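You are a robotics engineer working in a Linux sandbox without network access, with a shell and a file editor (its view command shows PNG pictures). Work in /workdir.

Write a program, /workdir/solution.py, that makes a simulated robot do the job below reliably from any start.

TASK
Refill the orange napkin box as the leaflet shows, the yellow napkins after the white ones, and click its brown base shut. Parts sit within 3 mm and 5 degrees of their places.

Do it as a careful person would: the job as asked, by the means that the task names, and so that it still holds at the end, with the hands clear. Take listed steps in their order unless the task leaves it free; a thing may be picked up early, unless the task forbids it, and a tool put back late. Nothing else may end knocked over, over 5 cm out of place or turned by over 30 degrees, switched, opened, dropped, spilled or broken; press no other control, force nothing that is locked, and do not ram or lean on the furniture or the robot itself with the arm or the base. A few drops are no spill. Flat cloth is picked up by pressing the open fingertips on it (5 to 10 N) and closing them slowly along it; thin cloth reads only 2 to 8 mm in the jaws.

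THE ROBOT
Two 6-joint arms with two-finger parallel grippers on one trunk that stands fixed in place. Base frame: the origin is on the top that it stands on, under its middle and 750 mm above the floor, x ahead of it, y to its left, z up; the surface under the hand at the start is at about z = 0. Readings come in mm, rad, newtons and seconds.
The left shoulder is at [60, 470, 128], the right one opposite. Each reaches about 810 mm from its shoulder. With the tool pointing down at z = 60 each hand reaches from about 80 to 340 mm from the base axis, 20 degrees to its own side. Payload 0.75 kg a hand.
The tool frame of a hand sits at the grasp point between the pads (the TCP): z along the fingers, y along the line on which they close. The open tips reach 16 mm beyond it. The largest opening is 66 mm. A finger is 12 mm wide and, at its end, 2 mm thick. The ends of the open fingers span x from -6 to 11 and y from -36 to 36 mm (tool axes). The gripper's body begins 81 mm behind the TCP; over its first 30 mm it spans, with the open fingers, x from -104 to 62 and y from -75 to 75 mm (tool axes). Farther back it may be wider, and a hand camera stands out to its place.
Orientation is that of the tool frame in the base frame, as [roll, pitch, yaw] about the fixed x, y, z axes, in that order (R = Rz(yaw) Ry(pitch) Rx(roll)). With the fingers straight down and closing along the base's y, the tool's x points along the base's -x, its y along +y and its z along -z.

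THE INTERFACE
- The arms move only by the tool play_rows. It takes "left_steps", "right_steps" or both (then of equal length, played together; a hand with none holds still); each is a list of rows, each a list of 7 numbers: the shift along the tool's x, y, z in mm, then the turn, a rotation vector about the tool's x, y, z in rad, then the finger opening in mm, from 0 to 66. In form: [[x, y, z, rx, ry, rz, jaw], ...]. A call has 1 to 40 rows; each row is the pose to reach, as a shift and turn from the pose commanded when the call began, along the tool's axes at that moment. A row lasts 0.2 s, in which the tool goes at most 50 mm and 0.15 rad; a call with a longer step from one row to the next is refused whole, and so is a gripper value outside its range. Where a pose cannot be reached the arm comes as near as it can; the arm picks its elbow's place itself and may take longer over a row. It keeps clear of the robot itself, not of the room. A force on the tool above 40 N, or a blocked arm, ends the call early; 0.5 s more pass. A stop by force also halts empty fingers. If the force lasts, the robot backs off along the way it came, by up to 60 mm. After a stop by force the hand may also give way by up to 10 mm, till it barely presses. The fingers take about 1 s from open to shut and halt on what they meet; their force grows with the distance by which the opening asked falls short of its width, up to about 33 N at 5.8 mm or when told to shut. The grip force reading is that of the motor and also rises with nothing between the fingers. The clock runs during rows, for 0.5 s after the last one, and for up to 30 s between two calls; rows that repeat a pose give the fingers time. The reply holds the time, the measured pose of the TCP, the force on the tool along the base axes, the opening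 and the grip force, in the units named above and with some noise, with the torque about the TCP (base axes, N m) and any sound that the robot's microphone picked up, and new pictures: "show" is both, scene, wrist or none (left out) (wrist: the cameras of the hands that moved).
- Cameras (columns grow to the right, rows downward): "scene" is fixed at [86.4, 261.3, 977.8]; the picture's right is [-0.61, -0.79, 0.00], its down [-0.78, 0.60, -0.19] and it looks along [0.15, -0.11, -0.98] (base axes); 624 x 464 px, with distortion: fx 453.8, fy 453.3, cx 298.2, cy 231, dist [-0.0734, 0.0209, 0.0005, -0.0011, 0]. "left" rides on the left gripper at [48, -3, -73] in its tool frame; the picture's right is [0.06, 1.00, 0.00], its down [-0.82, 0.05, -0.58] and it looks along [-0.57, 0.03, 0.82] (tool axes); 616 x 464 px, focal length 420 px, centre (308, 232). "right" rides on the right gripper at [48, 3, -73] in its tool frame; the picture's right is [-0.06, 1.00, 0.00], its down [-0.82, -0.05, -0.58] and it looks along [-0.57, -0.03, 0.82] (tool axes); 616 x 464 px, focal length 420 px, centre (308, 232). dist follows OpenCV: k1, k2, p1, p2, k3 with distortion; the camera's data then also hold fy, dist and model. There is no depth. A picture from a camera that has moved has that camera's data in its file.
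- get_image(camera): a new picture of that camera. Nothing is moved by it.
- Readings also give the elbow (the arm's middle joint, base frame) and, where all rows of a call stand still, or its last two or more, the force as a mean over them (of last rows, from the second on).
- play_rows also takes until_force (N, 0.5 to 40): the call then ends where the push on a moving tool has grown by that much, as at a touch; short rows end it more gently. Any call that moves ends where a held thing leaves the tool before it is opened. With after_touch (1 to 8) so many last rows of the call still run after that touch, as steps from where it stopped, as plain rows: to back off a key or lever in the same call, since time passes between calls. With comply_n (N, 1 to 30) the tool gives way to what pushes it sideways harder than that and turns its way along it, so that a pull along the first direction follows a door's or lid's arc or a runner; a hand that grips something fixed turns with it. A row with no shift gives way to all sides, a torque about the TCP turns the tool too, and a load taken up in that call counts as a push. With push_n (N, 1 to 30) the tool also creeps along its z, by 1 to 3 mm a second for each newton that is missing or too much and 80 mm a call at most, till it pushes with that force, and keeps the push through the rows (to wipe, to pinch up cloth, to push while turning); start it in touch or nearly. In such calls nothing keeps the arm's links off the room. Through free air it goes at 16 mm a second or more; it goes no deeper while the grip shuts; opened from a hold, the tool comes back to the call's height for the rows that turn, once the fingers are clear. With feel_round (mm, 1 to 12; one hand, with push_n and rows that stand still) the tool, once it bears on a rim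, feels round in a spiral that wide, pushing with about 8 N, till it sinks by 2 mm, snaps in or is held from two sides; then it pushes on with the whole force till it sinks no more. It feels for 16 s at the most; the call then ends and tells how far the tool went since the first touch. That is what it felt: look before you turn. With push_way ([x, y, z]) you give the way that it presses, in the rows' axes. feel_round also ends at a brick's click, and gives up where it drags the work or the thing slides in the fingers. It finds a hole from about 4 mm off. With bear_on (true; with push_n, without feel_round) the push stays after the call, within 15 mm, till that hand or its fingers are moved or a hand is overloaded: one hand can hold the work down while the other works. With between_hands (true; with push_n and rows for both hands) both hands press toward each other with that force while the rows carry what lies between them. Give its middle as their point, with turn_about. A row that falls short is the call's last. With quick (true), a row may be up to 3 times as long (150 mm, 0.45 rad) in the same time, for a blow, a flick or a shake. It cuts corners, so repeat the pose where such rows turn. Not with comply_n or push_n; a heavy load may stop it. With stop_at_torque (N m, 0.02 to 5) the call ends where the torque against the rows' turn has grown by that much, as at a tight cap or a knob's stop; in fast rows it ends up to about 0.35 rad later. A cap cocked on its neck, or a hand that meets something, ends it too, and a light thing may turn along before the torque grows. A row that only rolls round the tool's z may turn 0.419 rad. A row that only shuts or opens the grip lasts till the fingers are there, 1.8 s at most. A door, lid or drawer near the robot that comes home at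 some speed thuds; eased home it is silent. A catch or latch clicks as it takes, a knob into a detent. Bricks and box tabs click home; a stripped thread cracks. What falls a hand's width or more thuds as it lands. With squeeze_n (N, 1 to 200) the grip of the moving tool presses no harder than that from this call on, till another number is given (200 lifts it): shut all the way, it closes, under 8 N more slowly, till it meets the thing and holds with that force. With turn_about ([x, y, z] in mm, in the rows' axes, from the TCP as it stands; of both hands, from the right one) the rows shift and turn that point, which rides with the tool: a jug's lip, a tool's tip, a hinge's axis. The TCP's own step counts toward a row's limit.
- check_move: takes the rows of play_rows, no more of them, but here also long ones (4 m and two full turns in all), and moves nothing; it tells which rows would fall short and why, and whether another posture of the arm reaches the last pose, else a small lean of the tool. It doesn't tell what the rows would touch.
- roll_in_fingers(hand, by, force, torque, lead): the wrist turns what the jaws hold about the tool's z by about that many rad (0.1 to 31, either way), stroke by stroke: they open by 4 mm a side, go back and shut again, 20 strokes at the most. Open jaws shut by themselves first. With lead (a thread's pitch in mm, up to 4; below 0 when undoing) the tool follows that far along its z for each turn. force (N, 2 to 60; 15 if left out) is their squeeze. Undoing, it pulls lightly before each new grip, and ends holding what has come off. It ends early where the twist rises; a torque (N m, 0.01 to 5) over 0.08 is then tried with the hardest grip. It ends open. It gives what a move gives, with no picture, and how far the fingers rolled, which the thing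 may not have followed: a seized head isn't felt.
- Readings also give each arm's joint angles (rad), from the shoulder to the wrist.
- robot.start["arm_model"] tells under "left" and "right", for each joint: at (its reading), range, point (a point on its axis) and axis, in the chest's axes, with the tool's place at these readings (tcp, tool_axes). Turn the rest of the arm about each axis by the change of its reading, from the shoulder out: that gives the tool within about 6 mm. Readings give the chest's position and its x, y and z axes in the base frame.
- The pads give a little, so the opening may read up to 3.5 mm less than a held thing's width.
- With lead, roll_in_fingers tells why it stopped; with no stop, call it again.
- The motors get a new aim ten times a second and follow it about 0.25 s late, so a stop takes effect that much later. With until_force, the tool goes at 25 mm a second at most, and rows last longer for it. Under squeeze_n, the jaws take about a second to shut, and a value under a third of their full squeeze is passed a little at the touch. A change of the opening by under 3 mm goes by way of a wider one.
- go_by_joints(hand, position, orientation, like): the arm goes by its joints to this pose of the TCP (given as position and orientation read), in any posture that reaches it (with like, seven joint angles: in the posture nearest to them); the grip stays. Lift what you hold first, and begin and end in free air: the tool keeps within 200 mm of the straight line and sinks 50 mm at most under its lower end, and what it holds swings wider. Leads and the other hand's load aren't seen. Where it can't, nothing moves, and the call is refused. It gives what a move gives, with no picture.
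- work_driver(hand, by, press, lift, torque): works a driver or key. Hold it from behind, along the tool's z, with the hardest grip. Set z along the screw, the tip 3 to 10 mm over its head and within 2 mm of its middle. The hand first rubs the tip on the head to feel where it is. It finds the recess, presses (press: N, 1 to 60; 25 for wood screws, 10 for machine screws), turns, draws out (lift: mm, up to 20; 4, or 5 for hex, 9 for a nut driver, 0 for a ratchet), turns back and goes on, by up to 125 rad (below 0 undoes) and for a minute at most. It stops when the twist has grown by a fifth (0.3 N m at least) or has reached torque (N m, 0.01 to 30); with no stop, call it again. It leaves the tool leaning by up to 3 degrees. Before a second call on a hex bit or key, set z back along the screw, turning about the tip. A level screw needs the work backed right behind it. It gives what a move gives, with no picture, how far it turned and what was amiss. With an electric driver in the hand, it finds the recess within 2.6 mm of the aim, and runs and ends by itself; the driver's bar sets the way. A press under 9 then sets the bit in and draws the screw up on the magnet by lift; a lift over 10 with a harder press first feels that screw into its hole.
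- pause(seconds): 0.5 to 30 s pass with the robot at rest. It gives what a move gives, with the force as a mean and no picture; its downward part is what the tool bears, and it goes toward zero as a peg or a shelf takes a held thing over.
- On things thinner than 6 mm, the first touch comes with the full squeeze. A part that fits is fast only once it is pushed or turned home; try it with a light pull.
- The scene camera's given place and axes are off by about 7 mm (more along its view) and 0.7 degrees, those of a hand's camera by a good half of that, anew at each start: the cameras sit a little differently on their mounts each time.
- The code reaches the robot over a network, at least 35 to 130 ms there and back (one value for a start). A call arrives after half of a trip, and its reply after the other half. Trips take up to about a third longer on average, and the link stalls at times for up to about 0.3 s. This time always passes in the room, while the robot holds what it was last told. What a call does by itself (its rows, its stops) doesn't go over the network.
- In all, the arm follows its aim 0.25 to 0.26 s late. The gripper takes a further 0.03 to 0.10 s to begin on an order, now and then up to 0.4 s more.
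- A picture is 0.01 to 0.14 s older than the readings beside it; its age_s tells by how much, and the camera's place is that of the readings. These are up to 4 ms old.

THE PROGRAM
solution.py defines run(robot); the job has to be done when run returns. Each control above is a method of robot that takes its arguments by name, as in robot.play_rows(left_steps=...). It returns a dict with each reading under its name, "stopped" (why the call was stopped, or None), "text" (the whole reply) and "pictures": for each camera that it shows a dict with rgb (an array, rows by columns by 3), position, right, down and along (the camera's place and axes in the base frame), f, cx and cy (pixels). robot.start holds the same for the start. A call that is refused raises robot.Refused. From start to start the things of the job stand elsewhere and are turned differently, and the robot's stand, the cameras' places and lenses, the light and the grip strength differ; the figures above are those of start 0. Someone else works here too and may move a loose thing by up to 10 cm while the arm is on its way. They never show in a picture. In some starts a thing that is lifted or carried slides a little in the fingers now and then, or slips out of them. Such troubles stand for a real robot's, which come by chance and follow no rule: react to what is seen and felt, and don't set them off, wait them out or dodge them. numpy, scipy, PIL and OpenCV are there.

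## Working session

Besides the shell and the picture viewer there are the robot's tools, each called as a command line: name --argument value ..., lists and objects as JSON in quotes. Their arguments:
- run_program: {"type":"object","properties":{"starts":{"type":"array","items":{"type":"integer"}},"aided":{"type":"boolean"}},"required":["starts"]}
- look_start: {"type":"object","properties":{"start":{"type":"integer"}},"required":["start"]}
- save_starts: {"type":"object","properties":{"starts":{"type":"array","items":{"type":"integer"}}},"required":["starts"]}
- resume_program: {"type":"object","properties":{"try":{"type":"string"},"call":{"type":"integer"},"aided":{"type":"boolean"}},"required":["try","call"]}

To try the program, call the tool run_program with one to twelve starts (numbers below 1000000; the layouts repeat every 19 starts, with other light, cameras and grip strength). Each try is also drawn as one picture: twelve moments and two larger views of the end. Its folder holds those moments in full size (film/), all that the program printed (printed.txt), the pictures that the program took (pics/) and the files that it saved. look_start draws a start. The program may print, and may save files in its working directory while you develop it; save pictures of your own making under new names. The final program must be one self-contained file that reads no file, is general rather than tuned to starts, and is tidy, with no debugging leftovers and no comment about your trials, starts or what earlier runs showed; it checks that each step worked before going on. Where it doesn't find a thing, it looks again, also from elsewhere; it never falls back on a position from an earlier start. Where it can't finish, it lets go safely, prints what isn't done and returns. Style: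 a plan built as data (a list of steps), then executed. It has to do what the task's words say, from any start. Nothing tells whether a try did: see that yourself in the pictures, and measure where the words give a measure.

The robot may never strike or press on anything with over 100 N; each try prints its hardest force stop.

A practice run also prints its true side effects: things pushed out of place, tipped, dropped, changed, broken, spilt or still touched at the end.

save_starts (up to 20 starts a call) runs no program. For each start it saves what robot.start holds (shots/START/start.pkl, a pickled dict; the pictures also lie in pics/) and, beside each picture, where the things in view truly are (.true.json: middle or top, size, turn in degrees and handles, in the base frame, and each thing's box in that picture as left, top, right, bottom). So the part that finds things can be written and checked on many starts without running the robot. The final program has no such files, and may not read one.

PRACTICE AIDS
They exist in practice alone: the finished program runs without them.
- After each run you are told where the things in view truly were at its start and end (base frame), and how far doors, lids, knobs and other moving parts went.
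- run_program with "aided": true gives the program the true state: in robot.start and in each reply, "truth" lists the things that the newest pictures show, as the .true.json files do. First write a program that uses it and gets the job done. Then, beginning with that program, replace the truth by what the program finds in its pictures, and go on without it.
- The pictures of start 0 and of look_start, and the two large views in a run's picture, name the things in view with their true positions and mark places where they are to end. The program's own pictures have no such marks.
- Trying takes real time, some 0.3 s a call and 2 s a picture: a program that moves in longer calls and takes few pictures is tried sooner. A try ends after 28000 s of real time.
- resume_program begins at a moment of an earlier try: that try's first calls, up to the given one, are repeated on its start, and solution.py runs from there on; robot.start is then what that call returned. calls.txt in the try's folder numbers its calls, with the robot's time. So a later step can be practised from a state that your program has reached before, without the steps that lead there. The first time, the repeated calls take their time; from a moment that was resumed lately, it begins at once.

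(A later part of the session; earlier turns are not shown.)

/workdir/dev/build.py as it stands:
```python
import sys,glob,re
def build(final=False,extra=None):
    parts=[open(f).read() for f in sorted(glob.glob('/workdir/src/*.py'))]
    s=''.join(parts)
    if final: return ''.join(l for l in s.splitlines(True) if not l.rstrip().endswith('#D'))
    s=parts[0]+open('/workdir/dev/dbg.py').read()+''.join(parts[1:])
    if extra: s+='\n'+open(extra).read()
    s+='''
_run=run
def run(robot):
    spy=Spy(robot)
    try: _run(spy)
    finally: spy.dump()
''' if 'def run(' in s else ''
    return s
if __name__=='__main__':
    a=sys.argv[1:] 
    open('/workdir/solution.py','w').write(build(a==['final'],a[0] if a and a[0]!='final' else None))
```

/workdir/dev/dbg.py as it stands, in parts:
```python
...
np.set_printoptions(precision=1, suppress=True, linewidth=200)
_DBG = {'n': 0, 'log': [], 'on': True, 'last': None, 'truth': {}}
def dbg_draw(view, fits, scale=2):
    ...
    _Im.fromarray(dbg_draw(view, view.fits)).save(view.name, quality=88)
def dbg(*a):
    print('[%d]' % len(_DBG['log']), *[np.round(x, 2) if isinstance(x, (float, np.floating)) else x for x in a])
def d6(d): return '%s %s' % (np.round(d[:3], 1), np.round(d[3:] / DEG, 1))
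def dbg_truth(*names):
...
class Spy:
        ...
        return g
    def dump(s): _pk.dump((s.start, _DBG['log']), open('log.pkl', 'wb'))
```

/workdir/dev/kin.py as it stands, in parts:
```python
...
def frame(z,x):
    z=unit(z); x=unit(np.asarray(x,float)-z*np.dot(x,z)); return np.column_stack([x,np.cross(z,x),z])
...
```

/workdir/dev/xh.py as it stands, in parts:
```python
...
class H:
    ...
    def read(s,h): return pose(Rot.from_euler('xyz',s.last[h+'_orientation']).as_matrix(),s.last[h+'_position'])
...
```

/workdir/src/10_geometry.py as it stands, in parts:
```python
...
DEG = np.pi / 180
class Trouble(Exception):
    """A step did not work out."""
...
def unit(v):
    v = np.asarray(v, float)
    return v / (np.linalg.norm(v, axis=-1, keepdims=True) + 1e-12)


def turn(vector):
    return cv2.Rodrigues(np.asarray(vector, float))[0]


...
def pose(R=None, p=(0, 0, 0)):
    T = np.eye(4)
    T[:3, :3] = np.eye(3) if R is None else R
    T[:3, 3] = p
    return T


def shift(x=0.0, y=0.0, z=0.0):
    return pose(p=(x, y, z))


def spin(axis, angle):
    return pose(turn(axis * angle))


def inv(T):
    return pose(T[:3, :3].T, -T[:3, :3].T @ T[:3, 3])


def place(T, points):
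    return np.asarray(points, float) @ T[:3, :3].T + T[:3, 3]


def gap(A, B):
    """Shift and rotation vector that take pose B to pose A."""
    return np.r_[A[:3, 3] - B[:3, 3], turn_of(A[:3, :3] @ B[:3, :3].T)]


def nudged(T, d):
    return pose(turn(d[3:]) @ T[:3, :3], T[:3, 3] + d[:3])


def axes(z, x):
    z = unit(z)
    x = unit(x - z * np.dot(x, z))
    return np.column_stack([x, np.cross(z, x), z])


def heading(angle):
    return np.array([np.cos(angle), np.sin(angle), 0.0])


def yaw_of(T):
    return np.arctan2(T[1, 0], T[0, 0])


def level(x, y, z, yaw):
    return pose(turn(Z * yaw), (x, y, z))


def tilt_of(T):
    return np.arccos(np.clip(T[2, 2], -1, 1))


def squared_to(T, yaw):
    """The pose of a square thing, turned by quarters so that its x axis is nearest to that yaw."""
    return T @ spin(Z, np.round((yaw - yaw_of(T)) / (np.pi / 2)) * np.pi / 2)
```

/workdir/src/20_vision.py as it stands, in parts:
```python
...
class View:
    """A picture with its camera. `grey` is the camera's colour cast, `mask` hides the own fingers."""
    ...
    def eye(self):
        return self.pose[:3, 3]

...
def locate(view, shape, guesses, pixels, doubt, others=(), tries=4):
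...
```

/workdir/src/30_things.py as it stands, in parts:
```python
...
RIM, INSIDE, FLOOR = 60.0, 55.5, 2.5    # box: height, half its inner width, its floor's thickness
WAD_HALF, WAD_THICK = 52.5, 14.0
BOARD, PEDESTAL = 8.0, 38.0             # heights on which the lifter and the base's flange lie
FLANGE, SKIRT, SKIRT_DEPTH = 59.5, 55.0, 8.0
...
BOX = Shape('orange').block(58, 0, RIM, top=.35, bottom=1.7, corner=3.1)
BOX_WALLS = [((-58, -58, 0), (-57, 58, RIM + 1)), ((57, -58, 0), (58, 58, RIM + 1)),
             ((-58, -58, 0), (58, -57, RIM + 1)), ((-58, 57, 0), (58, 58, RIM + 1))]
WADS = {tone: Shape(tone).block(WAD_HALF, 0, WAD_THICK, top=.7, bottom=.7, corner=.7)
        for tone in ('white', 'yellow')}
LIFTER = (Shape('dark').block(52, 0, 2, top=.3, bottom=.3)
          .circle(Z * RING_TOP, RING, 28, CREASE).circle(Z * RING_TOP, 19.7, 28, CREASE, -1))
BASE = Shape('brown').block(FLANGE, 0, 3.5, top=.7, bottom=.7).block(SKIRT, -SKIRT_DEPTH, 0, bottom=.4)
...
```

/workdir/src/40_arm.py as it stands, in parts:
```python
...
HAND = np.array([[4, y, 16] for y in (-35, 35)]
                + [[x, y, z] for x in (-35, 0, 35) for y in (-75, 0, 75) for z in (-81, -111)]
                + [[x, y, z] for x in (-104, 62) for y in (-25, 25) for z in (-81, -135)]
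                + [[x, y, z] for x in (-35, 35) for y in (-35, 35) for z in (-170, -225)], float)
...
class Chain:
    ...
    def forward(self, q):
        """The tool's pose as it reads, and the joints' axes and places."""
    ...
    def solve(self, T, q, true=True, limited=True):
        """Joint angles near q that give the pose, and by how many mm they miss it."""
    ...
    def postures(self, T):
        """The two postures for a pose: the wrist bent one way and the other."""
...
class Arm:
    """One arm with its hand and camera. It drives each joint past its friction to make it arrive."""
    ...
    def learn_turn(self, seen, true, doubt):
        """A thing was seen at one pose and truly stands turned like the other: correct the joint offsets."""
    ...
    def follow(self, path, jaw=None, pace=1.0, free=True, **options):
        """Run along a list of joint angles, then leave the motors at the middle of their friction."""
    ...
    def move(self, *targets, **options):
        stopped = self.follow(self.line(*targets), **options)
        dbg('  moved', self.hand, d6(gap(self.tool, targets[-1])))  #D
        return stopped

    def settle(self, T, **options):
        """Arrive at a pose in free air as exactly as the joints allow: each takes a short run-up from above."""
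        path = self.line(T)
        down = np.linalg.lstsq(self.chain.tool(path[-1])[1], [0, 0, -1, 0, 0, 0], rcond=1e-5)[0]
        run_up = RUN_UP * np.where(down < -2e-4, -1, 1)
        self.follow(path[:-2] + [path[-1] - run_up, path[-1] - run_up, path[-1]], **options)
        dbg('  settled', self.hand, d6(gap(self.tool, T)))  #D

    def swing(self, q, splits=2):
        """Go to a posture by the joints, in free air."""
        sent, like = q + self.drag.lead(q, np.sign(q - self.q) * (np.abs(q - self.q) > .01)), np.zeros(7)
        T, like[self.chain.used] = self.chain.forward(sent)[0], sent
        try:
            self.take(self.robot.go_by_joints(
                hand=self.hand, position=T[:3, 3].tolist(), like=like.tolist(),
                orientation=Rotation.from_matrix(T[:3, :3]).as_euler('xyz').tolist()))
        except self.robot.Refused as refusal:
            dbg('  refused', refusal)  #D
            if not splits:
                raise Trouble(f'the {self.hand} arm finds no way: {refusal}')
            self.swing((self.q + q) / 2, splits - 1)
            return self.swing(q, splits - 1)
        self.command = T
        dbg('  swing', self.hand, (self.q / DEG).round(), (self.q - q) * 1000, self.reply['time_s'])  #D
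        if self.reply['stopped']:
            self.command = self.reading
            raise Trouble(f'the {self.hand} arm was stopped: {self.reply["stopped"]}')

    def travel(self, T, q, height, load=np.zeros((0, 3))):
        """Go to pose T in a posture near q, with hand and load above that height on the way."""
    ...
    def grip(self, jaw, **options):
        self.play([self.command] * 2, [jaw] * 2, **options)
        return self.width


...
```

```bash
cd /workdir && cat > src/50_job.py <<'E'

# ---------------------------------------------------------------- finding things

# A wad in the rack, from its middle (x along the rack): its own x points down, its z along the rack.
STANDING = pose(axes(X, -Z)) @ shift(z=-WAD_THICK / 2)
# Where the fingertips' middle lies in the tool's frame.
TIPS = shift(4.3, 0, 16.4)


def levelled(T):
    """The nearest level pose."""
    return pose(turn(np.cross(T[:3, 2], Z) / np.sinc(tilt_of(T) / np.pi)) @ T[:3, :3], T[:3, 3])


def looking(target, azimuth, elevation, distance):
    """The tool pose from which its camera sees the target from that direction and distance."""
    ahead, pitch = heading(azimuth), elevation + 35 * DEG
    sight = ahead * np.cos(elevation) - Z * np.sin(elevation)
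    R = axes(ahead * np.cos(pitch) - Z * np.sin(pitch), -ahead * np.sin(pitch) - Z * np.cos(pitch))
    return pose(R, target - sight * (distance - 87))


def around(T, lifts=(0,), yaws=(0,), tilts=(0,)):
    return [nudged(T, np.r_[0, 0, z, a * DEG, b * DEG, yaw * DEG])
            for z in lifts for yaw in yaws for a in tilts for b in tilts]


def hunt(view, shape, middle, reach, doubt):
    """Search for a level thing of any yaw within `reach` (x, y) of a point at its height."""
    cell = np.linalg.norm(middle - view.eye) / 6
    xs, ys = (np.linspace(-r, r, 2 * int(np.ceil(r / cell)) + 1)[1::2] for r in reach)
    guesses = [level(*(middle + [x, y, 0]), yaw * DEG) for x in xs for y in ys for yaw in range(0, 90, 9)]
    return locate(view, shape, guesses, view.f[0] / 5, doubt, tries=8)


class Job:
    def __init__(self, robot):
        self.robot = robot
        self.left, self.right = Arm(robot, 'left'), Arm(robot, 'right')
        self.box = self.base = self.held = None
        self.mismatch = np.zeros(6)

    def room(self, arm, q, other=None):
        """How far a posture keeps the hand from the trunk, the leaflet and the other hand."""
        T, _, joints = arm.chain.forward(q)
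        points = np.vstack([place(T, HAND), np.linspace(joints[2], joints[4], 5)])
        spare = [np.hypot(points[:, 0], points[:, 1]).min() - 70,
                 (self.base[0, 3] + 115 + .5 * points[:, 2] - points[:, 0]).min()]
        if other is not None:
            spare.append(np.linalg.norm(points[:, None] - place(other, HAND), axis=2).min() - 30)
        return min(spare)

    def strain(self, arm, q, poses, other):
        """A cost for passing through the poses from posture q: low where the arm is at ease."""
        cost = 0
        for T in poses:
            before, (q, miss) = q, arm.chain.solve(T, q)
            limit = np.minimum(q - arm.chain.low, arm.chain.high - q).min()
            cost = max(cost, miss + 12 * max(0, .45 - abs(q[4])) + 8 * max(0, .35 - limit) + max(0, .9 - q[2])
                       + max(0, 40 - self.room(arm, q, other)) / 8 + np.abs(q - before).max())
        return cost

    def choose(self, arm, options, other=None, near=None):
        """Of several (poses, tag, penalty), the tag and first posture of the easiest."""
        near = arm.q if near is None else near
        rated = [(penalty + self.strain(arm, q, poses, other) + .3 * np.abs(q - near).max() + .1 * abs(q[3]), tag, q)
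                 for poses, tag, penalty in options for q in arm.chain.postures(poses[0])]
        cost, tag, q = min(rated, key=lambda r: r[0])
        dbg('choose', arm.hand, np.sort([r[0] for r in rated])[:4], (q / DEG).round())  #D
        if cost > 15:
            raise Trouble(f'the {arm.hand} arm cannot get there')
        return tag, q

    def go(self, arm, poses, height, other=None):
        """Travel to the easiest of several poses, earlier ones preferred."""
        arm.travel(*self.choose(arm, [([T], T, .2 * k) for k, T in enumerate(poses)], other), height)

    def sight(self, arm, shape, T, yaw_doubt=1.0):
        """Find a level thing with a hand's camera, and correct that arm's joint offsets by it."""
        view = arm.view()
        fit = locate(view, shape, around(T, (-15, 0, 15), (-8, 0, 8), (-4, 4)), 130, [40, 40, 25, .1, .1, .2])
        dbg('sight', arm.hand, fit.share, fit.count, d6(gap(fit.T, T)))  #D
        if fit.share < .5:
            raise Trouble('not seen')
        seen = squared_to(fit.T, yaw_of(T))
        return levelled(arm.learn_turn(seen, T, [.3 * DEG, .3 * DEG, yaw_doubt]))

    def survey(self):
        view = View(self.robot.start['pictures']['scene'])
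        self.box, self.base = (levelled(hunt(view, shape, np.array([280, 50, z]), (170, 330), [99, 99, 3, .01, .01, .2]).T)
                               for shape, z in ((BOX, 0), (BASE, PEDESTAL)))
        self.base = squared_to(self.base, np.pi / 2)
        for arm in (self.left, self.right):
            arm.swing(arm.q)
        self.go(self.right, [looking(place(self.box, 40 * Z), a * DEG, 50 * DEG, 300) for a in (90, 60, 120)], 150)
        self.box = self.sight(self.right, BOX, self.box, .8 * DEG)
        self.go(self.left, [looking(self.base[:3, 3], a * DEG, 50 * DEG, 300) for a in (-90, -60)], 150, self.right.tool)
        self.base = self.sight(self.left, BASE, self.base, .8 * DEG)
        dbg('offsets', self.left.chain.offsets / DEG, self.right.chain.offsets / DEG)  #D

    # ------------------------------------------------------------ steering a held part over the box

    def plan_way(self, grips, goals):
        """Choose a grip (the part in the tool's frame) and a side of the box, and post the right camera opposite."""
        sides = [T for T in (self.box @ spin(Z, k * np.pi / 2) for k in range(4)) if T[1, 0] < 0]
        options = [([box @ T @ inv(held) for T in goals], (box, held), penalty)
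                   for held, penalty in grips for box in sides]
        (self.box, self.held), q = self.choose(self.left, options, near=np.array([.3, 0, 1.6, 0, 1.4, .3]))
        self.post(self.tool_for(goals[0]))
        return q

    def post(self, other=None, elevation=48 * DEG):
        azimuths = yaw_of(self.box) + np.pi + np.array([0, 20, -20, 40, -40, 60, -60]) * DEG
        self.go(self.right, [looking(place(self.box, RIM * Z), a, elevation, 280) for a in azimuths], 150, other)
        self.box = self.sight(self.right, BOX, self.box)

    def watch(self, shape):
        """The held part's pose in the box's frame, as the right camera sees the two."""
        view = self.right.view()
        carried = self.left.tool @ self.held
        guess = nudged(carried, self.mismatch)
        hand = (FINGER_BLOCKS, guess @ inv(self.held))
        box = locate(view, BOX, around(self.box, (-8, 0, 8), (-3, 0, 3)), 50, [15, 15, 15, .02, .02, .1],
                     [(shape.solids, guess), hand], tries=2)
        part = locate(view, shape, around(guess, (-10, 0, 10), (-4, 0, 4), (-2, 2)), 60, [15, 15, 15, .1, .1, .1],
                      [(BOX_WALLS, box.T), hand])
        dbg('  watch', box.share, box.count, d6(gap(box.T, self.box)), '|', part.share, part.count, d6(gap(part.T, guess)))  #D
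        if box.share < .4 or part.share < .4:
            raise Trouble('lost sight')
        self.box, self.mismatch = box.T, gap(part.T, carried)
        return inv(self.box) @ part.T

    def tool_for(self, goal):
        """The left tool's pose that puts the held part at that pose in the box's frame."""
        return nudged(self.box @ goal, -self.mismatch) @ inv(self.held)

    def steer(self, shape, goal, within):
        for _ in range(4):
            self.left.settle(self.tool_for(goal))
            miss = gap(self.watch(shape), goal)
            dbg('steer miss', d6(miss))  #D
            if np.linalg.norm(miss * [1, 1, .5, 40, 40, 40]) < within:
                return

    def peek(self, grasp, target, height, below=0):
        """Bring the open left hand, turned as for the grasp, to where its camera has the target in full view."""
        R = grasp[:3, :3]
        self.go(self.left, [pose(R, target - R @ [-55, 0, 110] + below * Z)], height)
        if self.left.jaw < 66:
            self.left.grip(66)
        return self.left.view()

    # ------------------------------------------------------------ wads

    def load_wad(self, tone, slot, layer):
        left, shape = self.left, WADS[tone]
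        slope, pivot, air = EXP[layer][:3]
        floor = FLOOR + layer * WAD_THICK
        rest = shift(INSIDE - pivot, 0, floor + air) @ spin(Y, slope * DEG) @ shift(x=-WAD_HALF)
        hover = shift(0, 0, RIM + 25 - floor) @ rest
        pinch = [shift(15 - WAD_HALF, 0, WAD_THICK / 2) @ spin(Z, lean * DEG) @ pose(axes(X, side * Y)) @ inv(TIPS)
                 for lean in (0, 20, -20) for side in (1, -1)]
        q = self.plan_way([(inv(T), .6 * (k > 1)) for k, T in enumerate(pinch)], (hover, rest))
        middle = level(*place(self.base, X * slot)[:2], 61, yaw_of(self.base))
        wad = min((middle @ spin(Z, a) @ STANDING for a in (0, np.pi)), key=lambda T: (T @ inv(self.held))[0, 0])
        view = self.peek(wad @ inv(self.held), middle[:3, 3] + WAD_HALF * Z, 135)
        fit = locate(view, shape, around(wad, (-8, 0, 8), (-4, 0, 4)), 45, [15, 15, 6, .01, .01, .1])
        dbg('wad', fit.share, fit.count, d6(gap(fit.T, wad)))  #D
        if fit.share < .4:
            raise Trouble('no wad')
        grasp = fit.T @ inv(self.held)
        left.settle(shift(z=27) @ grasp, jaw=36)
        left.move(grasp)
        dbg('width', left.grip(0))  #D
        left.move(shift(z=120) @ grasp)
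        load = place(self.held, [[WAD_HALF, y, z] for y in (-WAD_HALF, WAD_HALF) for z in (0, WAD_THICK)])
        left.travel(self.tool_for(hover), q, 130, load)
        self.watch(shape)
        self.steer(shape, shift(0, 0, RIM + 3 - floor) @ rest, 1.5)
        left.move(self.tool_for(rest))
        dbg('rest', d6(gap(self.watch(shape), rest)))  #D
        back = -(self.box @ rest)[:3, 0]
        left.grip(EXP[layer][3])
        left.move(shift(*back * 25) @ left.tool, pace=.5)
        left.move(shift(*back * 40 + Z * 40) @ left.tool)
        self.measure(shape, floor)

    def measure(self, shape, z, loose=False):
        view = self.right.view()
        box = locate(view, BOX, around(self.box, (-8, 0, 8), (-3, 0, 3)), 50, [15, 15, 15, .02, .02, .1],
                     [(shape.solids, self.box @ shift(z=z))] if loose else [], tries=2)
        part = locate(view, shape, around(box.T @ shift(z=z), (0, 5), (0,), (-4, 0, 4)) if loose else [box.T @ shift(z=z)], 12,
                      [5, 5, 5, .1, .1, .1] if loose else [5, 5, .3, .01, .01, .1], [(BOX_WALLS, box.T)])
        dbg('MEASURE', box.share, part.share, part.count, d6(gap(inv(box.T) @ part.T, shift(z=z))), 'box moved', d6(gap(box.T, self.box)))  #D
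        dbg_truth('wad', 'lifter', 'brown')  #D
        self.box = box.T
        return inv(box.T) @ part.T

    # ------------------------------------------------------------ the lifter

    def load_lifter(self):
        left, floor = self.left, FLOOR + 3 * WAD_THICK
        rest, hover = shift(z=floor + 1), shift(z=RIM + 25)
        pinch = [shift(z=6.5) @ spin(Y, -25 * DEG) @ pose(axes(-Z, side * X)) @ inv(TIPS) for side in (-1, 1)]
        q = self.plan_way([(inv(T), 3 * k) for k, T in enumerate(pinch)], (hover, rest))
        middle = np.r_[place(self.base, 135 * X)[:2], BOARD]
        self.go(left, [looking(middle, a * DEG, 60 * DEG, 300) for a in (-90, -60)], 100, self.right.tool)
        left.grip(66)
        fit = hunt(left.view(), LIFTER, middle, (100, 50), [50, 50, 5, .05, .05, .2])
        dbg('lifter', fit.share, fit.count, d6(gap(fit.T, pose(p=middle))))  #D
        plate = squared_to(fit.T, -70 * DEG)
        view = self.peek(plate @ inv(self.held), plate[:3, 3], 70)
        fit = locate(view, LIFTER, around(plate, (-5, 0, 5), (-3, 0, 3)), 40, [15, 15, 6, .05, .05, .1])
        dbg('lifter', fit.share, fit.count, d6(gap(fit.T, plate)))  #D
        grasp = fit.T @ inv(self.held)
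        left.settle(shift(z=25) @ grasp)
        left.move(grasp)
        dbg('width', left.grip(0))  #D
        away = self.base[:3, 0] * max(0, 145 - place(inv(self.base), fit.T[:3, 3])[0])
        left.move(shift(z=8) @ grasp, shift(*away + 8 * Z) @ grasp, shift(*away + 70 * Z) @ grasp)
        left.travel(self.tool_for(hover), q, 85, place(self.held, [[x, y, 0] for x in (-52, 52) for y in (-52, 52)]))
        self.watch(LIFTER)
        self.steer(LIFTER, shift(z=RIM + 4), 1.3)
        left.move(self.tool_for(rest))
        dbg('rest', d6(gap(self.watch(LIFTER), rest)))  #D
        left.grip(62)
        left.move(shift(z=50) @ left.tool)
        left.move(shift(*self.box[:3, 0] * -80 + 20 * Z) @ left.tool)
        self.measure(LIFTER, floor)

    # ------------------------------------------------------------ the base

    def load_base(self):
        left, pitch = self.left, 20 * DEG

        def hooked(x, y, z, roll):
            """The base tilted, with its skirt's far left corner that far from the box's inner corner at the rim."""
            return (shift(INSIDE + x, INSIDE + y, RIM + z) @ spin(X, -roll * DEG) @ spin(Y, pitch)
                    @ shift(-SKIRT, -SKIRT, SKIRT_DEPTH))
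        pinch = [shift(13 - FLANGE, 0, -2.2) @ pose(axes(X, side * Y)) @ inv(TIPS) for side in (1, -1)]
        q = self.plan_way([(inv(T), 0) for T in pinch], (hooked(-4, -3, 30, 4), hooked(0, 0, -4, 0)))
        base = squared_to(self.base, -np.pi / 2)
        R = (base @ spin(Y, pitch) @ inv(self.held))[:3, :3]
        view = self.peek(pose(R), base[:3, 3], 60, 45)
        fit = locate(view, BASE, around(base, (-8, 0, 8), (-4, 0, 4), (-2, 2)), 70, [20, 20, 10, .05, .05, .1])
        dbg('base', fit.share, fit.count, d6(gap(fit.T, base)))  #D
        base = levelled(left.learn_turn(fit.T, base, [.3 * DEG, .3 * DEG, 1]))
        tips = base @ shift(11 - FLANGE, 0, -SKIRT_DEPTH - 5) @ spin(Y, pitch) @ shift(z=33)
        grasp = tips @ shift(FLANGE - 13, 0, 2.2) @ inv(self.held)
        left.settle(shift(*base[:3, 0] * -28) @ grasp)
        left.move(grasp)
        self.right.view()
        dbg('width', left.grip(0))  #D
        dbg_truth('brown')  #D
        left.move(shift(z=70) @ grasp)
        load = place(self.held, [[SKIRT, y, -SKIRT_DEPTH] for y in (-SKIRT, SKIRT)])
        left.travel(self.tool_for(hooked(-4, -3, 30, 4)), q, 90, load)
        self.watch(BASE)
        self.steer(BASE, hooked(-4, -3, 8, 4), 1.5)
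        for goal in (hooked(-4, -3, -4, 4), hooked(-4, 1.5, -4, 4), hooked(-4, 0, -4, 0), hooked(1.5, 0, -4, 0)):
            left.move(self.tool_for(goal))
            dbg('hook', d6(gap(self.watch(BASE), goal)))  #D
        left.grip(60)
        self.measure(BASE, RIM, True)
        back = -self.box[:3, 0]
        left.move(shift(*back * 30) @ left.tool, pace=.5)
        left.move(shift(*back * 30 + Z * 60) @ left.tool)
        self.measure(BASE, RIM, True)


FINGER_BLOCKS = [((-8, -20, -10), (16, 20, 18)), ((-22, -38, -81), (24, 38, -10)), ((-104, -75, -140), (62, 75, -81))]
EXP = [(40, 18, 2, 30), (33, 12, 2, 30), (25, 7.5, 2, 30)]


def run(robot):
    job = Job(robot)
    job.survey()
    job.load_wad('white', 284, 0)
    job.load_wad('white', 332, 1)
    job.load_wad('yellow', 236, 2)
    job.load_lifter()
    job.load_base()
E
python3 dev/build.py && cat > dev/t3.py <<'E'
exec(open('dev/lib.py').read())
import time
for s in range(19):
    st=pickle.load(open(f'shots/{s}/start.pkl','rb'))
    T={t['name']:t for t in json.load(open(f'shots/{s}/pics/000_scene.true.json'))['things']}
    v=View(st['pictures']['scene']); t0=time.time(); out=[]
    for name,shape,z in (('orange napkin box',BOX,0),('brown snap base',BASE,38),('lifter plate',LIFTER,8)):
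        f=hunt(v,shape,np.array([280,50 if z!=8 else 250,z]),(170,330) if z!=8 else (150,150),[99,99,3,.01,.01,.2]); t=T.get(name)
        out.append('%s %.2f %s %.1f'%(name[:3],f.share,(f.T[:2,3]-t['centre'][:2]).round(),(yaw_of(f.T)/DEG-t['yaw']+45)%90-45))
    print(s,' | '.join(out),round(time.time()-t0,1))
E
python3 dev/t3.py
```

```text
0 ora 0.53 [-12.  -3.] 0.4 | bro 0.92 [-11.  -3.] -0.6 | lif 0.66 [-11.  -3.] 0.0 0.6
1 ora 0.80 [-10.  -8.] 0.2 | bro 0.94 [-9. -9.] -0.0 | lif 0.60 [-10. -10.] -0.0 0.5
2 ora 0.97 [ 14. -14.] -0.1 | bro 0.93 [ 13. -14.] -0.1 | lif 0.77 [ 15. -13.] 0.1 0.5
3 ora 0.99 [22.  4.] 0.2 | bro 0.85 [18.  5.] 0.5 | lif 0.86 [17.  5.] 0.7 0.6
4 ora 1.00 [-3.  8.] 0.8 | bro 0.82 [-7.  7.] 0.8 | lif 0.62 [-9.  8.] 0.7 0.5
5 ora 0.94 [ 6. -2.] -0.1 | bro 0.95 [ 6. -5.] -0.5 | lif 0.69 [ 6. -8.] -0.6 0.5
6 ora 1.00 [11. 12.] 0.0 | bro 0.92 [10. 11.] 0.1 | lif 0.62 [11. 12.] -0.4 0.5
7 ora 1.00 [-5. -6.] -0.5 | bro 0.89 [-5. -7.] 0.2 | lif 0.72 [-4. -8.] -0.2 0.5
8 ora 1.00 [7. 3.] 0.4 | bro 0.93 [7. 6.] -0.2 | lif 0.82 [9. 7.] 0.0 0.5
9 ora 0.99 [ 0. -1.] 0.5 | bro 0.95 [-3.  2.] 0.6 | lif 0.54 [-2.  1.] 1.0 0.5
10 ora 1.00 [ 12. -11.] -0.4 | bro 0.81 [ 11. -12.] 0.3 | lif 0.71 [ 10. -13.] 0.2 0.5
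11 ora 1.00 [ 4. 13.] -0.1 | bro 0.83 [ 5. 13.] 0.1 | lif 0.56 [ 9. 15.] -0.0 0.5
12 ora 1.00 [-8.  6.] 0.5 | bro 0.99 [-9.  7.] 0.1 | lif 0.57 [-9.  7.] 0.6 0.6
13 ora 1.00 [-13. -10.] -0.9 | bro 0.54 [-20. -18.] -1.6 | lif 0.53 [-23. -24.] -2.5 0.5
14 ora 0.60 [15. -2.] 0.1 | bro 0.88 [13. -2.] -0.4 | lif 0.69 [14. -2.] -0.1 0.5
15 ora 1.00 [ -2. -11.] -0.6 | bro 0.89 [ -2. -15.] -1.1 | lif 0.76 [  0. -17.] -0.8 0.5
16 ora 0.99 [-8.  1.] -0.0 | bro 0.77 [-9.  3.] 0.1 | lif 0.59 [-11.   0.] 0.0 0.5
17 ora 1.00 [-5.  9.] 0.9 | bro 0.96 [-7.  9.] 0.9 | lif 0.79 [-8. 10.] 0.7 0.5
18 ora 0.95 [ 7. 11.] 0.6 | bro 0.99 [ 6. 13.] 0.5 | lif 0.62 [ 6. 13.] 0.3 0.6
```

run_program --starts '[0]' --aided true

```text
start 0: the program crashed; ended at 118 s after 73 calls; force stops 0; side effects: nb wad2 is still touched; nb wad2 does not stay where it was left; picture: runs/007_start0/film.png
truly, at the start (base frame, mm): orange napkin box middle [305.0, -72.0, 30.0], turned -120.0 degrees; white napkin wad middle [334.0, 483.0, 61.0], turned -90.0 degrees; white napkin wad middle [333.0, 435.0, 61.0], turned -90.0 degrees; yellow napkin wad middle [332.0, 388.0, 61.0], turned -90.0 degrees; lifter plate middle [297.0, 307.0, 15.0], turned -174.0 degrees; brown snap base middle [326.0, 152.0, 36.0], turned -91.0 degrees; standing paper napkin middle [349.0, -240.0, 90.0], its own corners [[348.0, -208.0, 40.0], [353.0, -272.0, 40.0], [355.0, -282.0, 138.0], [342.0, -198.0, 138.0]], 8% lying open; full napkin box middle [350.0, -240.0, 35.0], turned -82.0 degrees; full napkin box base middle [350.0, -240.0, 7.0], turned -82.0 degrees; napkin box leaflet middle [581.0, 111.0, 133.0], turned -98.0 degrees; refill board middle [330.0, 294.0, 19.0], turned -91.0 degrees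; napkin box base middle [504.0, 435.0, 7.0], turned -88.0 degrees; salt shaker middle [570.0, -200.0, 44.0], turned -90.0 degrees; pepper shaker middle [580.0, -270.0, 44.0], turned -90.0 degrees
truly, at the end (base frame, mm): orange napkin box middle [305.0, -72.0, 30.0], turned -120.0 degrees; white napkin wad middle [307.0, -71.0, 23.0], turned -120.0 degrees; yellow napkin wad middle [640.0, 188.0, 363.0], turned -21.0 degrees; lifter plate middle [297.0, 307.0, 15.0], turned -174.0 degrees; brown snap base middle [326.0, 152.0, 36.0], turned -91.0 degrees; standing paper napkin middle [349.0, -240.0, 90.0], its own corners [[348.0, -208.0, 40.0], [353.0, -272.0, 40.0], [355.0, -282.0, 138.0], [342.0, -198.0, 138.0]], 8% lying open; full napkin box middle [350.0, -240.0, 35.0], turned -82.0 degrees; boxed napkin stack middle [350.0, -240.0, 22.0]; full napkin box base middle [350.0, -240.0, 7.0], turned -82.0 degrees; napkin box leaflet middle [581.0, 111.0, 133.0], turned -98.0 degrees; salt shaker middle [570.0, -200.0, 44.0], turned -90.0 degrees; open paper napkin middle [340.0, -480.0, 1.0], its own corners [[243.0, -368.0, 0.0], [228.0, -577.0, 0.0], [437.0, -592.0, 0.0], [452.0, -383.0, 0.0]], 100% lying open; pepper shaker middle [580.0, -270.0, 44.0], turned -90.0 degrees; napkin box middle [662.0, 415.0, 30.0], turned -95.0 degrees; sponge middle [560.0, -410.0, 16.0]; napkin box base middle [504.0, 435.0, 7.0], turned -88.0 degrees
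rientation=Rotation.from_matrix(T[:3, :3]).as_euler('xyz').tolist()))
        ^^^^^^^^^^^^^^^^^^^^^^^^^^^^^^^^^^^^^^^^^^^^^^^^^^^^^^^^^^^^^^^^^^^^^
  File "solution.py", line 127, in g
    r = f(**k); _DBG['log'].append((name, k, r))
    return self._answer()
           ~~~~~~~~~~~~^^
Refused: it found no way there; nothing moved

During handling of the above exception, another exception occurred:

Traceback (most recent call last):
  File "solution.py", line 655, in swing
    self.take(self.robot.go_by_joints(
              ~~~~~~~~~~~~~~~~~~~~~~~^
  File "solution.py", line 127, in g
    r = f(**k); _DBG['log'].append((name, k, r))
Refused: it found no way there; nothing moved

During handling of the above exception, another exception occurred:

Traceback (most recent call last):
  File "solution.py", line 982, in run
    try: _run(spy)
         ~~~~^^^^^
  File "solution.py", line 975, in run
    job.load_wad('yellow', 236, 2)
    ~~~~~~~~~~~~^^^^^^^^^^^^^^^^^^
  File "solution.py", line 872, in load_wad
    left.travel(self.tool_for(hover), q, 130, load)
    ~~~~~~~~~~~^^^^^^^^^^^^^^^^^^^^^^^^^^^^^^^^^^^^
  File "solution.py", line 682, in travel
    self.swing(last)
    ~~~~~~~~~~^^^^^^
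  File "solution.py", line 663, in swing
    return self.swing(q, splits - 1)
           ~~~~~~~~~~^^^^^^^^^^^^^^^
  File "solution.py", line 662, in swing
    self.swing((self.q + q) / 2, splits - 1)
    ~~~~~~~~~~^^^^^^^^^^^^^^^^^^^^^^^^^^^^^^
  File "solution.py", line 661, in swing
    raise Trouble(f'the {self.hand} arm finds no way: {refusal}')
<run_path>.Trouble: the left arm finds no way: it found no way there; nothing moved
```

```bash
cd /workdir && grep -v "^ *File\|^    \|Traceback\|^$" runs/007_start0/printed.txt | cut -c1-180 | head -100
```

```text
[0] left fingers 1.0 [1.3 0.9 2.8] [ 0.1 -0.1  0.1]
[0] right fingers 0.96 [ 2.2  0.1 -4.3] [-0.  -0.1 -0. ]
[1]   swing left [ 13. -19.  90.   0. 110.  13.] [ 2.2 -0.2  0.2  0.   0.   1. ] 1.6
[2]   swing right [ 64.  42.  26.   0. 113.  63.] [ 0.3 -2.2  7.   1.9 -6.1  0.1] 2.4
[2] choose right [ 0.6  0.7  1.2 13.4] [ 46.  -4. 100.   3.  81. -45.]
[3]   swing right [ 46.  -4. 100.   4.  81. -45.] [-2.   3.1 -4.4  3.8 -0.2 -0.3] 4.7
[4]   settled right [ 0.7 -0.  -0.1] [-0.   0.1 -0. ]
[5] sight right 0.88 126.91 [13.9 11.2  1.8] [ 2.5  3.7 -7.7]
[5] choose left [ 0.4  0.4 16.2 31.2] [ 33. -10. 107.   4.  81. -57.]
[6]   swing left [ 33. -10. 107.   4.  81. -57.] [ 1.7 -1.7 -1.9 -3.4 -1.1  2.7] 8.8
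[7]   settled left [ 0.7 -0.7  0.4] [-0.2 -0.1  0. ]
[8] sight left 0.82 169.79 [12.9 16.6 -9.5] [ 3.7 -1.8 -3. ]
[8] offsets [-0.2 -0.1 -0.1  3.9 -0.5  2.1] [ 0.7 -0.1 -0.1 -4.  -0.2 -6.2]
[8] choose left [0.5 1.2 1.3 1.8] [49. 34. 65. 47. 71.  3.]
[8] choose right [0.3 0.3 0.7 0.8] [ 56.  -8. 105.   4.  76.   3.]
[9]   swing right [ 56.  -8. 105.   4.  76.   3.] [ 3.7 -0.7  1.  -2.5 -2.9  2.6] 12.9
[10]   settled right [-1.5  0.9  0.1] [0.1 0.  0.1]
[11] sight right 1.0 143.96 [-2.  -3.9  4.1] [-0.2  0.2  0. ]
[11] choose left [ 0.3 17.5] [ 11. -25. 116.  -4.  90.   7.]
[12]   swing left [ 11. -25. 116.  -4.  90.   6.] [ 0.6  1.2 -1.6 -1.3 -1.7 -6.5] 16.9
[13]   settled left [ 0.2 -0.6  0.1] [ 0.2  0.2 -0.1]
[14] wad 0.43 47.4 [-2.1  0.1 -3.6] [-0.1 -0.  -0.1]
[15]   settled left [-0.9  1.3  0.4] [ 0.1 -0.1 -0.1]
[16]   moved left [ 1.  -0.2 -0.3] [-0.1  0.   0.2]
[17] width 12.7
[18]   moved left [-0.9 -0.4 -0.3] [-0.   0.3 -0.1]
[20]   swing left [49. 33. 58. 44. 76. 10.] [-2.  -1.4  2.2 -3.6  4.4  1.3] 33.1
[21]   settled left [ 1.1  1.1 -0.8] [-0.   0.1  0.4]
[22]   watch 1.0 79.0 [-0.5  0.1 -0.9] [ 0.1 -0.1  0. ] | 0.74 76.97 [-1.3  2.5 11.7] [-1.1 -0.1 -0.1]
[23]   settled left [ 1.1 -0.3  0.3] [ 0.2 -0.1  0.2]
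[24]   watch 0.98 70.31 [0.1 0.1 0.1] [ 0.1 -0.1 -0. ] | 0.81 79.12 [ 0.  -1.1 -0.4] [ 0.6 -0.2  0.1]
[24] steer miss [ 0.5  1.8 -0.4] [-0.2  0.7  0.3]
[25]   settled left [-0.6 -0.3  0.4] [ 0.1 -0.1 -0. ]
[26]   watch 0.98 67.4 [ 0.1  0.1 -0. ] [ 0. -0. -0.] | 0.83 81.78 [ 0.3 -0.2  0.2] [-0.1  0.1  0.1]
[26] steer miss [ 0.5 -0.1  0.6] [0.  0.  0.1]
[27]   moved left [-0.7 -0.4  0.2] [-0.1  0.1 -0.1]
[28]   watch 0.93 100.86 [ 0.1  0.1 -0.2] [-0.  -0.1  0. ] | 0.98 61.57 [ 1.3 -0.8 -0.8] [0.6 0.2 0.5]
[28] rest [ 0.9  1.1 -0.3] [-0.6  0.3  0.4]
[30]   moved left [ 0.7 -0.6 -0.9] [-0.1 -0.   0. ]
[31]   moved left [ 0.1  0.4 -0.8] [ 0.2 -0.1 -0.2]
[32] MEASURE 0.99 0.98 66.63 [-1.9  2.1 -0.2] [-0.  -0.1 -0.1] box moved [-0.1  0.1 -0.3] [-0.2  0.3  0. ]
[32]    truth white napkin wad rel [3. 1. 9.] yaw 0.0 tilt 0 box [305.0, -72.0, 30.0] -120.0
[32] choose left [0.7 1.2 1.3 1.7] [47. 34. 70. 56. 69. -5.]
[32] choose right [0.  0.4 0.6 0.9] [ 56.  -9. 105.   4.  77.   2.]
[33]   swing right [ 56.  -9. 105.   4.  77.   3.] [ 1.5  7.  -0.8  0.5 -5.8  3.2] 52.5
[34]   settled right [0.6 0.  0.2] [ 0.1 -0.2  0.1]
[35] sight right 0.99 142.45 [0.  0.1 1.5] [0.1 0.  0. ]
[35] choose left [ 0.3 18.1] [ -1. -25. 116.  -4.  90.  -6.]
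[37]   swing left [ -1. -25. 115.  -4.  90.  -5.] [-0.6 -0.1 -1.9  6.3 -5.6  2.2] 59.0
[38]   settled left [-0.8 -0.3  0.5] [-0.2 -0.1  0.2]
[40] wad 0.51 55.69 [-4.3  0.1 -1.4] [-0.  -0.1 -0.1]
[41]   settled left [ 0.5 -0.1  0.4] [ 0.1 -0.  -0.2]
[42]   moved left [ 0.3  0.4 -0.3] [ 0.   0.1 -0.1]
[43] width 12.5
[44]   moved left [-0.8  0.3 -1.4] [ 0.1 -0.1  0.2]
[46]   swing left [47. 32. 60. 52. 76.  5.] [-0.2  2.1 -4.6 -9.7  8.   2.5] 76.7
[47]   settled left [ 0.1  0.1 -1.5] [ 0.1  0.1 -0. ]
[48]   watch 1.0 75.0 [ 0.1 -0.1 -0.6] [ 0.2 -0.2 -0.1] | 0.53 54.42 [ 1.7 -0.7  1. ] [-0.8 -0.1 -0.2]
[49]   settled left [0.6 0.7 0.5] [-0.  -0.3 -0.1]
[50]   watch 0.97 66.0 [-0. -0.  0.] [ 0.1 -0.  -0. ] | 0.64 66.89 [ 0.3 -0.5 -0.4] [-0.4  0.3 -0.1]
[50] steer miss [-0.9  0.8 -0. ] [ 0.3 -0.5 -0.2]
[51]   moved left [-0.5  0.4  1.9] [-0.2  0.2  0.2]
[52]   watch 0.9 94.78 [-0.   0.1 -0.2] [ 0.  -0.1  0. ] | 0.97 62.79 [ 0.8 -1.  -0.9] [ 0.7 -0.4 -0. ]
[52] rest [0.5 0.7 1.4] [-0.1  0.5  0.1]
[54]   moved left [ 2.  -1.6  1.5] [-0.2 -0.5 -0.1]
[55]   moved left [-0.  -0.2 -1.4] [-0.1  0.  -0.2]
[56] MEASURE 0.99 1.0 72.0 [-1.7  1.4 -0.2] [-0.1 -0.  -0.4] box moved [-0.2 -0.  -0.4] [-0.3  0.4  0.1]
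[56]    truth white napkin wad rel [ 2.  1. 23.] yaw 0.0 tilt 0 box [305.0, -72.0, 30.0] -120.0
[56]    truth white napkin wad rel [3. 1. 9.] yaw 0.0 tilt 0 box [305.0, -72.0, 30.0] -120.0
[56] choose left [1.1 1.4 1.7 1.7] [  45.   34.   78. -113.  -68.  -16.]
[56] choose right [0.  0.4 0.6 0.9] [ 56.  -9. 105.   5.  77.   2.]
[57]   swing right [ 56.  -9. 105.   4.  77.   3.] [ 2.1 -1.  -2.3 -5.5 -1.5  1.8] 93.0
[58]   settled right [-0.1  0.8  0.1] [ 0.1  0.  -0.2]
[59] sight right 0.99 142.38 [0.2 0.5 1.1] [0. 0. 0.]
[59] choose left [ 0.3 17.5] [ 23. -23. 114.  -4.  90.  18.]
[61]   swing left [ 23. -23. 114.  -4.  90.  18.] [ 0.9  4.1 -4.7  3.8 -1.5 -3.3] 99.5
[62]   settled left [-0.7 -0.6 -0.5] [-0.   0.1 -0.2]
[64] wad 0.96 106.0 [ 0.2 -0.6 -5.6] [-0.4 -0.1 -0.2]
[65]   settled left [ 0.1  0.3 -0.2] [0.  0.  0.1]
[66]   moved left [-0.3 -0.2  1.1] [-0.   0.1  0. ]
[67] width 12.7
[68]   moved left [ 0.1  0.9 -2.4] [-0. -0.  0.]
[69]   refused it found no way there; nothing moved
[70]   swing left [ 32.   9.  84. -60.  12.   3.] [ -2.3   1.9 -14.8   8.    0.1 -12.5] 118.2
[70]   refused it found no way there; nothing moved
[70]   refused it found no way there; nothing moved
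Refused: it found no way there; nothing moved
During handling of the above exception, another exception occurred:
Refused: it found no way there; nothing moved
During handling of the above exception, another exception occurred:
Refused: it found no way there; nothing moved
During handling of the above exception, another exception occurred:
<run_path>.Trouble: the left arm finds no way: it found no way there; nothing moved
```

```bash
cd /workdir && python3 - <<'E'
s=open('src/40_arm.py').read()
s=s.replace('''        """Go to a posture by the joints, in free air."""
''','''        """Go to a posture by the joints, in free air. The wrist passes its straight posture by rows."""
        if q[4] * self.q[4] < 0:
            straight = self.q + (q - self.q) * self.q[4] / (self.q[4] - q[4])
            bend = np.eye(6)[4] * np.sign(q[4]) * .3
            self.swing(straight - bend)
            self.follow([straight + k * bend for k in (-.5, 0, .5, 1)], free=False)
            dbg('  crossed', (straight + bend) / DEG, self.q / DEG)  #D
''')
open('src/40_arm.py','w').write(s)
s=open('src/50_job.py').read()
s=s.replace("+ .3 * np.abs(q - near).max() + .1 * abs(q[3]), tag, q)","+ .5 * np.abs(q - near).max() + CROSS * (q[4] < 0), tag, q)")
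s=s.replace("def plan_way(self, grips, goals):","def plan_way(self, grips, goals, near=np.array([.3, 0, 1.6, 0, 1.4, .3])):")
s=s.replace("options, near=np.array([.3, 0, 1.6, 0, 1.4, .3]))","options, near=near)")
s=s.replace('''        self.measure(shape, floor)

''','''        seen = self.measure(shape, floor)
        self.go(left, [looking(self.base[:3, 3] + 100 * Y, -60 * DEG, 50 * DEG, 330)], 150)
        for _ in range(2):
            self.dab(Z * (floor + WAD_THICK), -seen[:3, 3] * [1, 1, 0], EXP[layer][4])
            seen = self.measure(shape, floor)

    def dab(self, at, by, depth):
        right = self.right
        post = right.tool
        touch = pose(post[:3, :3], place(self.box, at)) @ inv(TIPS)
        moved = shift(*self.box[:3, :3] @ (by + .7 * unit(by))) @ touch
        right.move(pose(post[:3, :3], np.r_[touch[:2, 3], post[2, 3]]), shift(z=25) @ touch, jaw=6)
        right.settle(shift(z=10) @ touch)
        right.move(shift(z=-depth) @ touch, free=False)
        dbg('  dab', by, right.reply['right_contact_force'])  #D
        right.move(shift(z=-depth) @ moved, shift(z=15) @ moved, free=False, pace=.3)
        right.move(pose(post[:3, :3], np.r_[touch[:2, 3], post[2, 3]]))
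        right.settle(post, jaw=66)

''')
s=s.replace("EXP = [(40, 18, 2, 30), (33, 12, 2, 30), (25, 7.5, 2, 30)]","EXP = [(40, 18, 2, 30, 5), (33, 12, 2, 30, 8), (27, 8, 2, 30, 3)]\nCROSS = 3")
open('src/50_job.py','w').write(s)
s=open('dev/build.py').read()
s=s.replace("    try: _run(spy)\n","    try: _run(spy)\n    except Exception as e:\n        import traceback; print('CRASH', repr(e), [(f.name, f.lineno) for f in traceback.extract_tb(e.__traceback__)][1:])\n")
open('dev/build.py','w').write(s)
s=open('dev/dbg.py').read()
s=s.replace("def dbg(*a):\n    print('[%d]' % len(_DBG['log']), *[np.round(x, 2) if isinstance(x, (float, np.floating)) else x for x in a])",
"def dbg(*a):\n    _DBG['out'].append(' '.join(['[%d]' % len(_DBG['log'])] + [str(np.round(x, 2) if isinstance(x, (float, np.floating)) else x) for x in a]))")
s=s.replace("'truth': {}}","'truth': {}, 'out': []}")
s=s.replace("    def dump(s): _pk.dump","    def dump(s): open('dbg.txt', 'w').write('\\n'.join(_DBG['out']) + '\\n'); _pk.dump")
open('dev/dbg.py','w').write(s)
E
python3 dev/build.py
```

```text
(no output)
```

run_program --starts '[0]' --aided true

```text
start 0: the program ran to its end; ended at 385 s after 208 calls; force stops 0; side effects: nb base is still touched; picture: runs/008_start0/film.png
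truly, at the start (base frame, mm): orange napkin box middle [305.0, -72.0, 30.0], turned -120.0 degrees; white napkin wad middle [334.0, 483.0, 61.0], turned -90.0 degrees; white napkin wad middle [333.0, 435.0, 61.0], turned -90.0 degrees; yellow napkin wad middle [332.0, 388.0, 61.0], turned -90.0 degrees; lifter plate middle [297.0, 307.0, 15.0], turned -174.0 degrees; brown snap base middle [326.0, 152.0, 36.0], turned -91.0 degrees; standing paper napkin middle [349.0, -240.0, 90.0], its own corners [[348.0, -208.0, 40.0], [353.0, -272.0, 40.0], [355.0, -282.0, 138.0], [342.0, -198.0, 138.0]], 8% lying open; full napkin box middle [350.0, -240.0, 35.0], turned -82.0 degrees; full napkin box base middle [350.0, -240.0, 7.0], turned -82.0 degrees; napkin box leaflet middle [581.0, 111.0, 133.0], turned -98.0 degrees; refill board middle [330.0, 294.0, 19.0], turned -91.0 degrees; napkin box base middle [504.0, 435.0, 7.0], turned -88.0 degrees; salt shaker middle [570.0, -200.0, 44.0], turned -90.0 degrees; pepper shaker middle [580.0, -270.0, 44.0], turned -90.0 degrees
truly, at the end (base frame, mm): orange napkin box middle [330.0, -22.0, 30.0], turned -117.0 degrees; yellow napkin wad middle [331.0, -23.0, 37.0], turned -117.0 degrees; lifter plate middle [333.0, -20.0, 51.0], turned -117.0 degrees; brown snap base middle [338.0, -9.0, 100.0], turned -119.0 degrees; standing paper napkin middle [349.0, -240.0, 90.0], its own corners [[348.0, -208.0, 40.0], [353.0, -272.0, 40.0], [355.0, -282.0, 138.0], [342.0, -198.0, 138.0]], 8% lying open; full napkin box middle [350.0, -240.0, 35.0], turned -82.0 degrees; boxed napkin stack middle [350.0, -240.0, 22.0]; full napkin box base middle [350.0, -240.0, 7.0], turned -82.0 degrees; napkin box leaflet middle [581.0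, 111.0, 133.0], turned -98.0 degrees; refill board middle [330.0, 293.0, 19.0], turned -91.0 degrees; salt shaker middle [570.0, -200.0, 44.0], turned -90.0 degrees; pepper shaker middle [580.0, -270.0, 44.0], turned -90.0 degrees; open paper napkin middle [340.0, -480.0, 1.0], its own corners [[243.0, -368.0, 0.0], [228.0, -577.0, 0.0], [437.0, -592.0, 0.0], [452.0, -383.0, 0.0]], 100% lying open; sponge middle [560.0, -410.0, 16.0]
```

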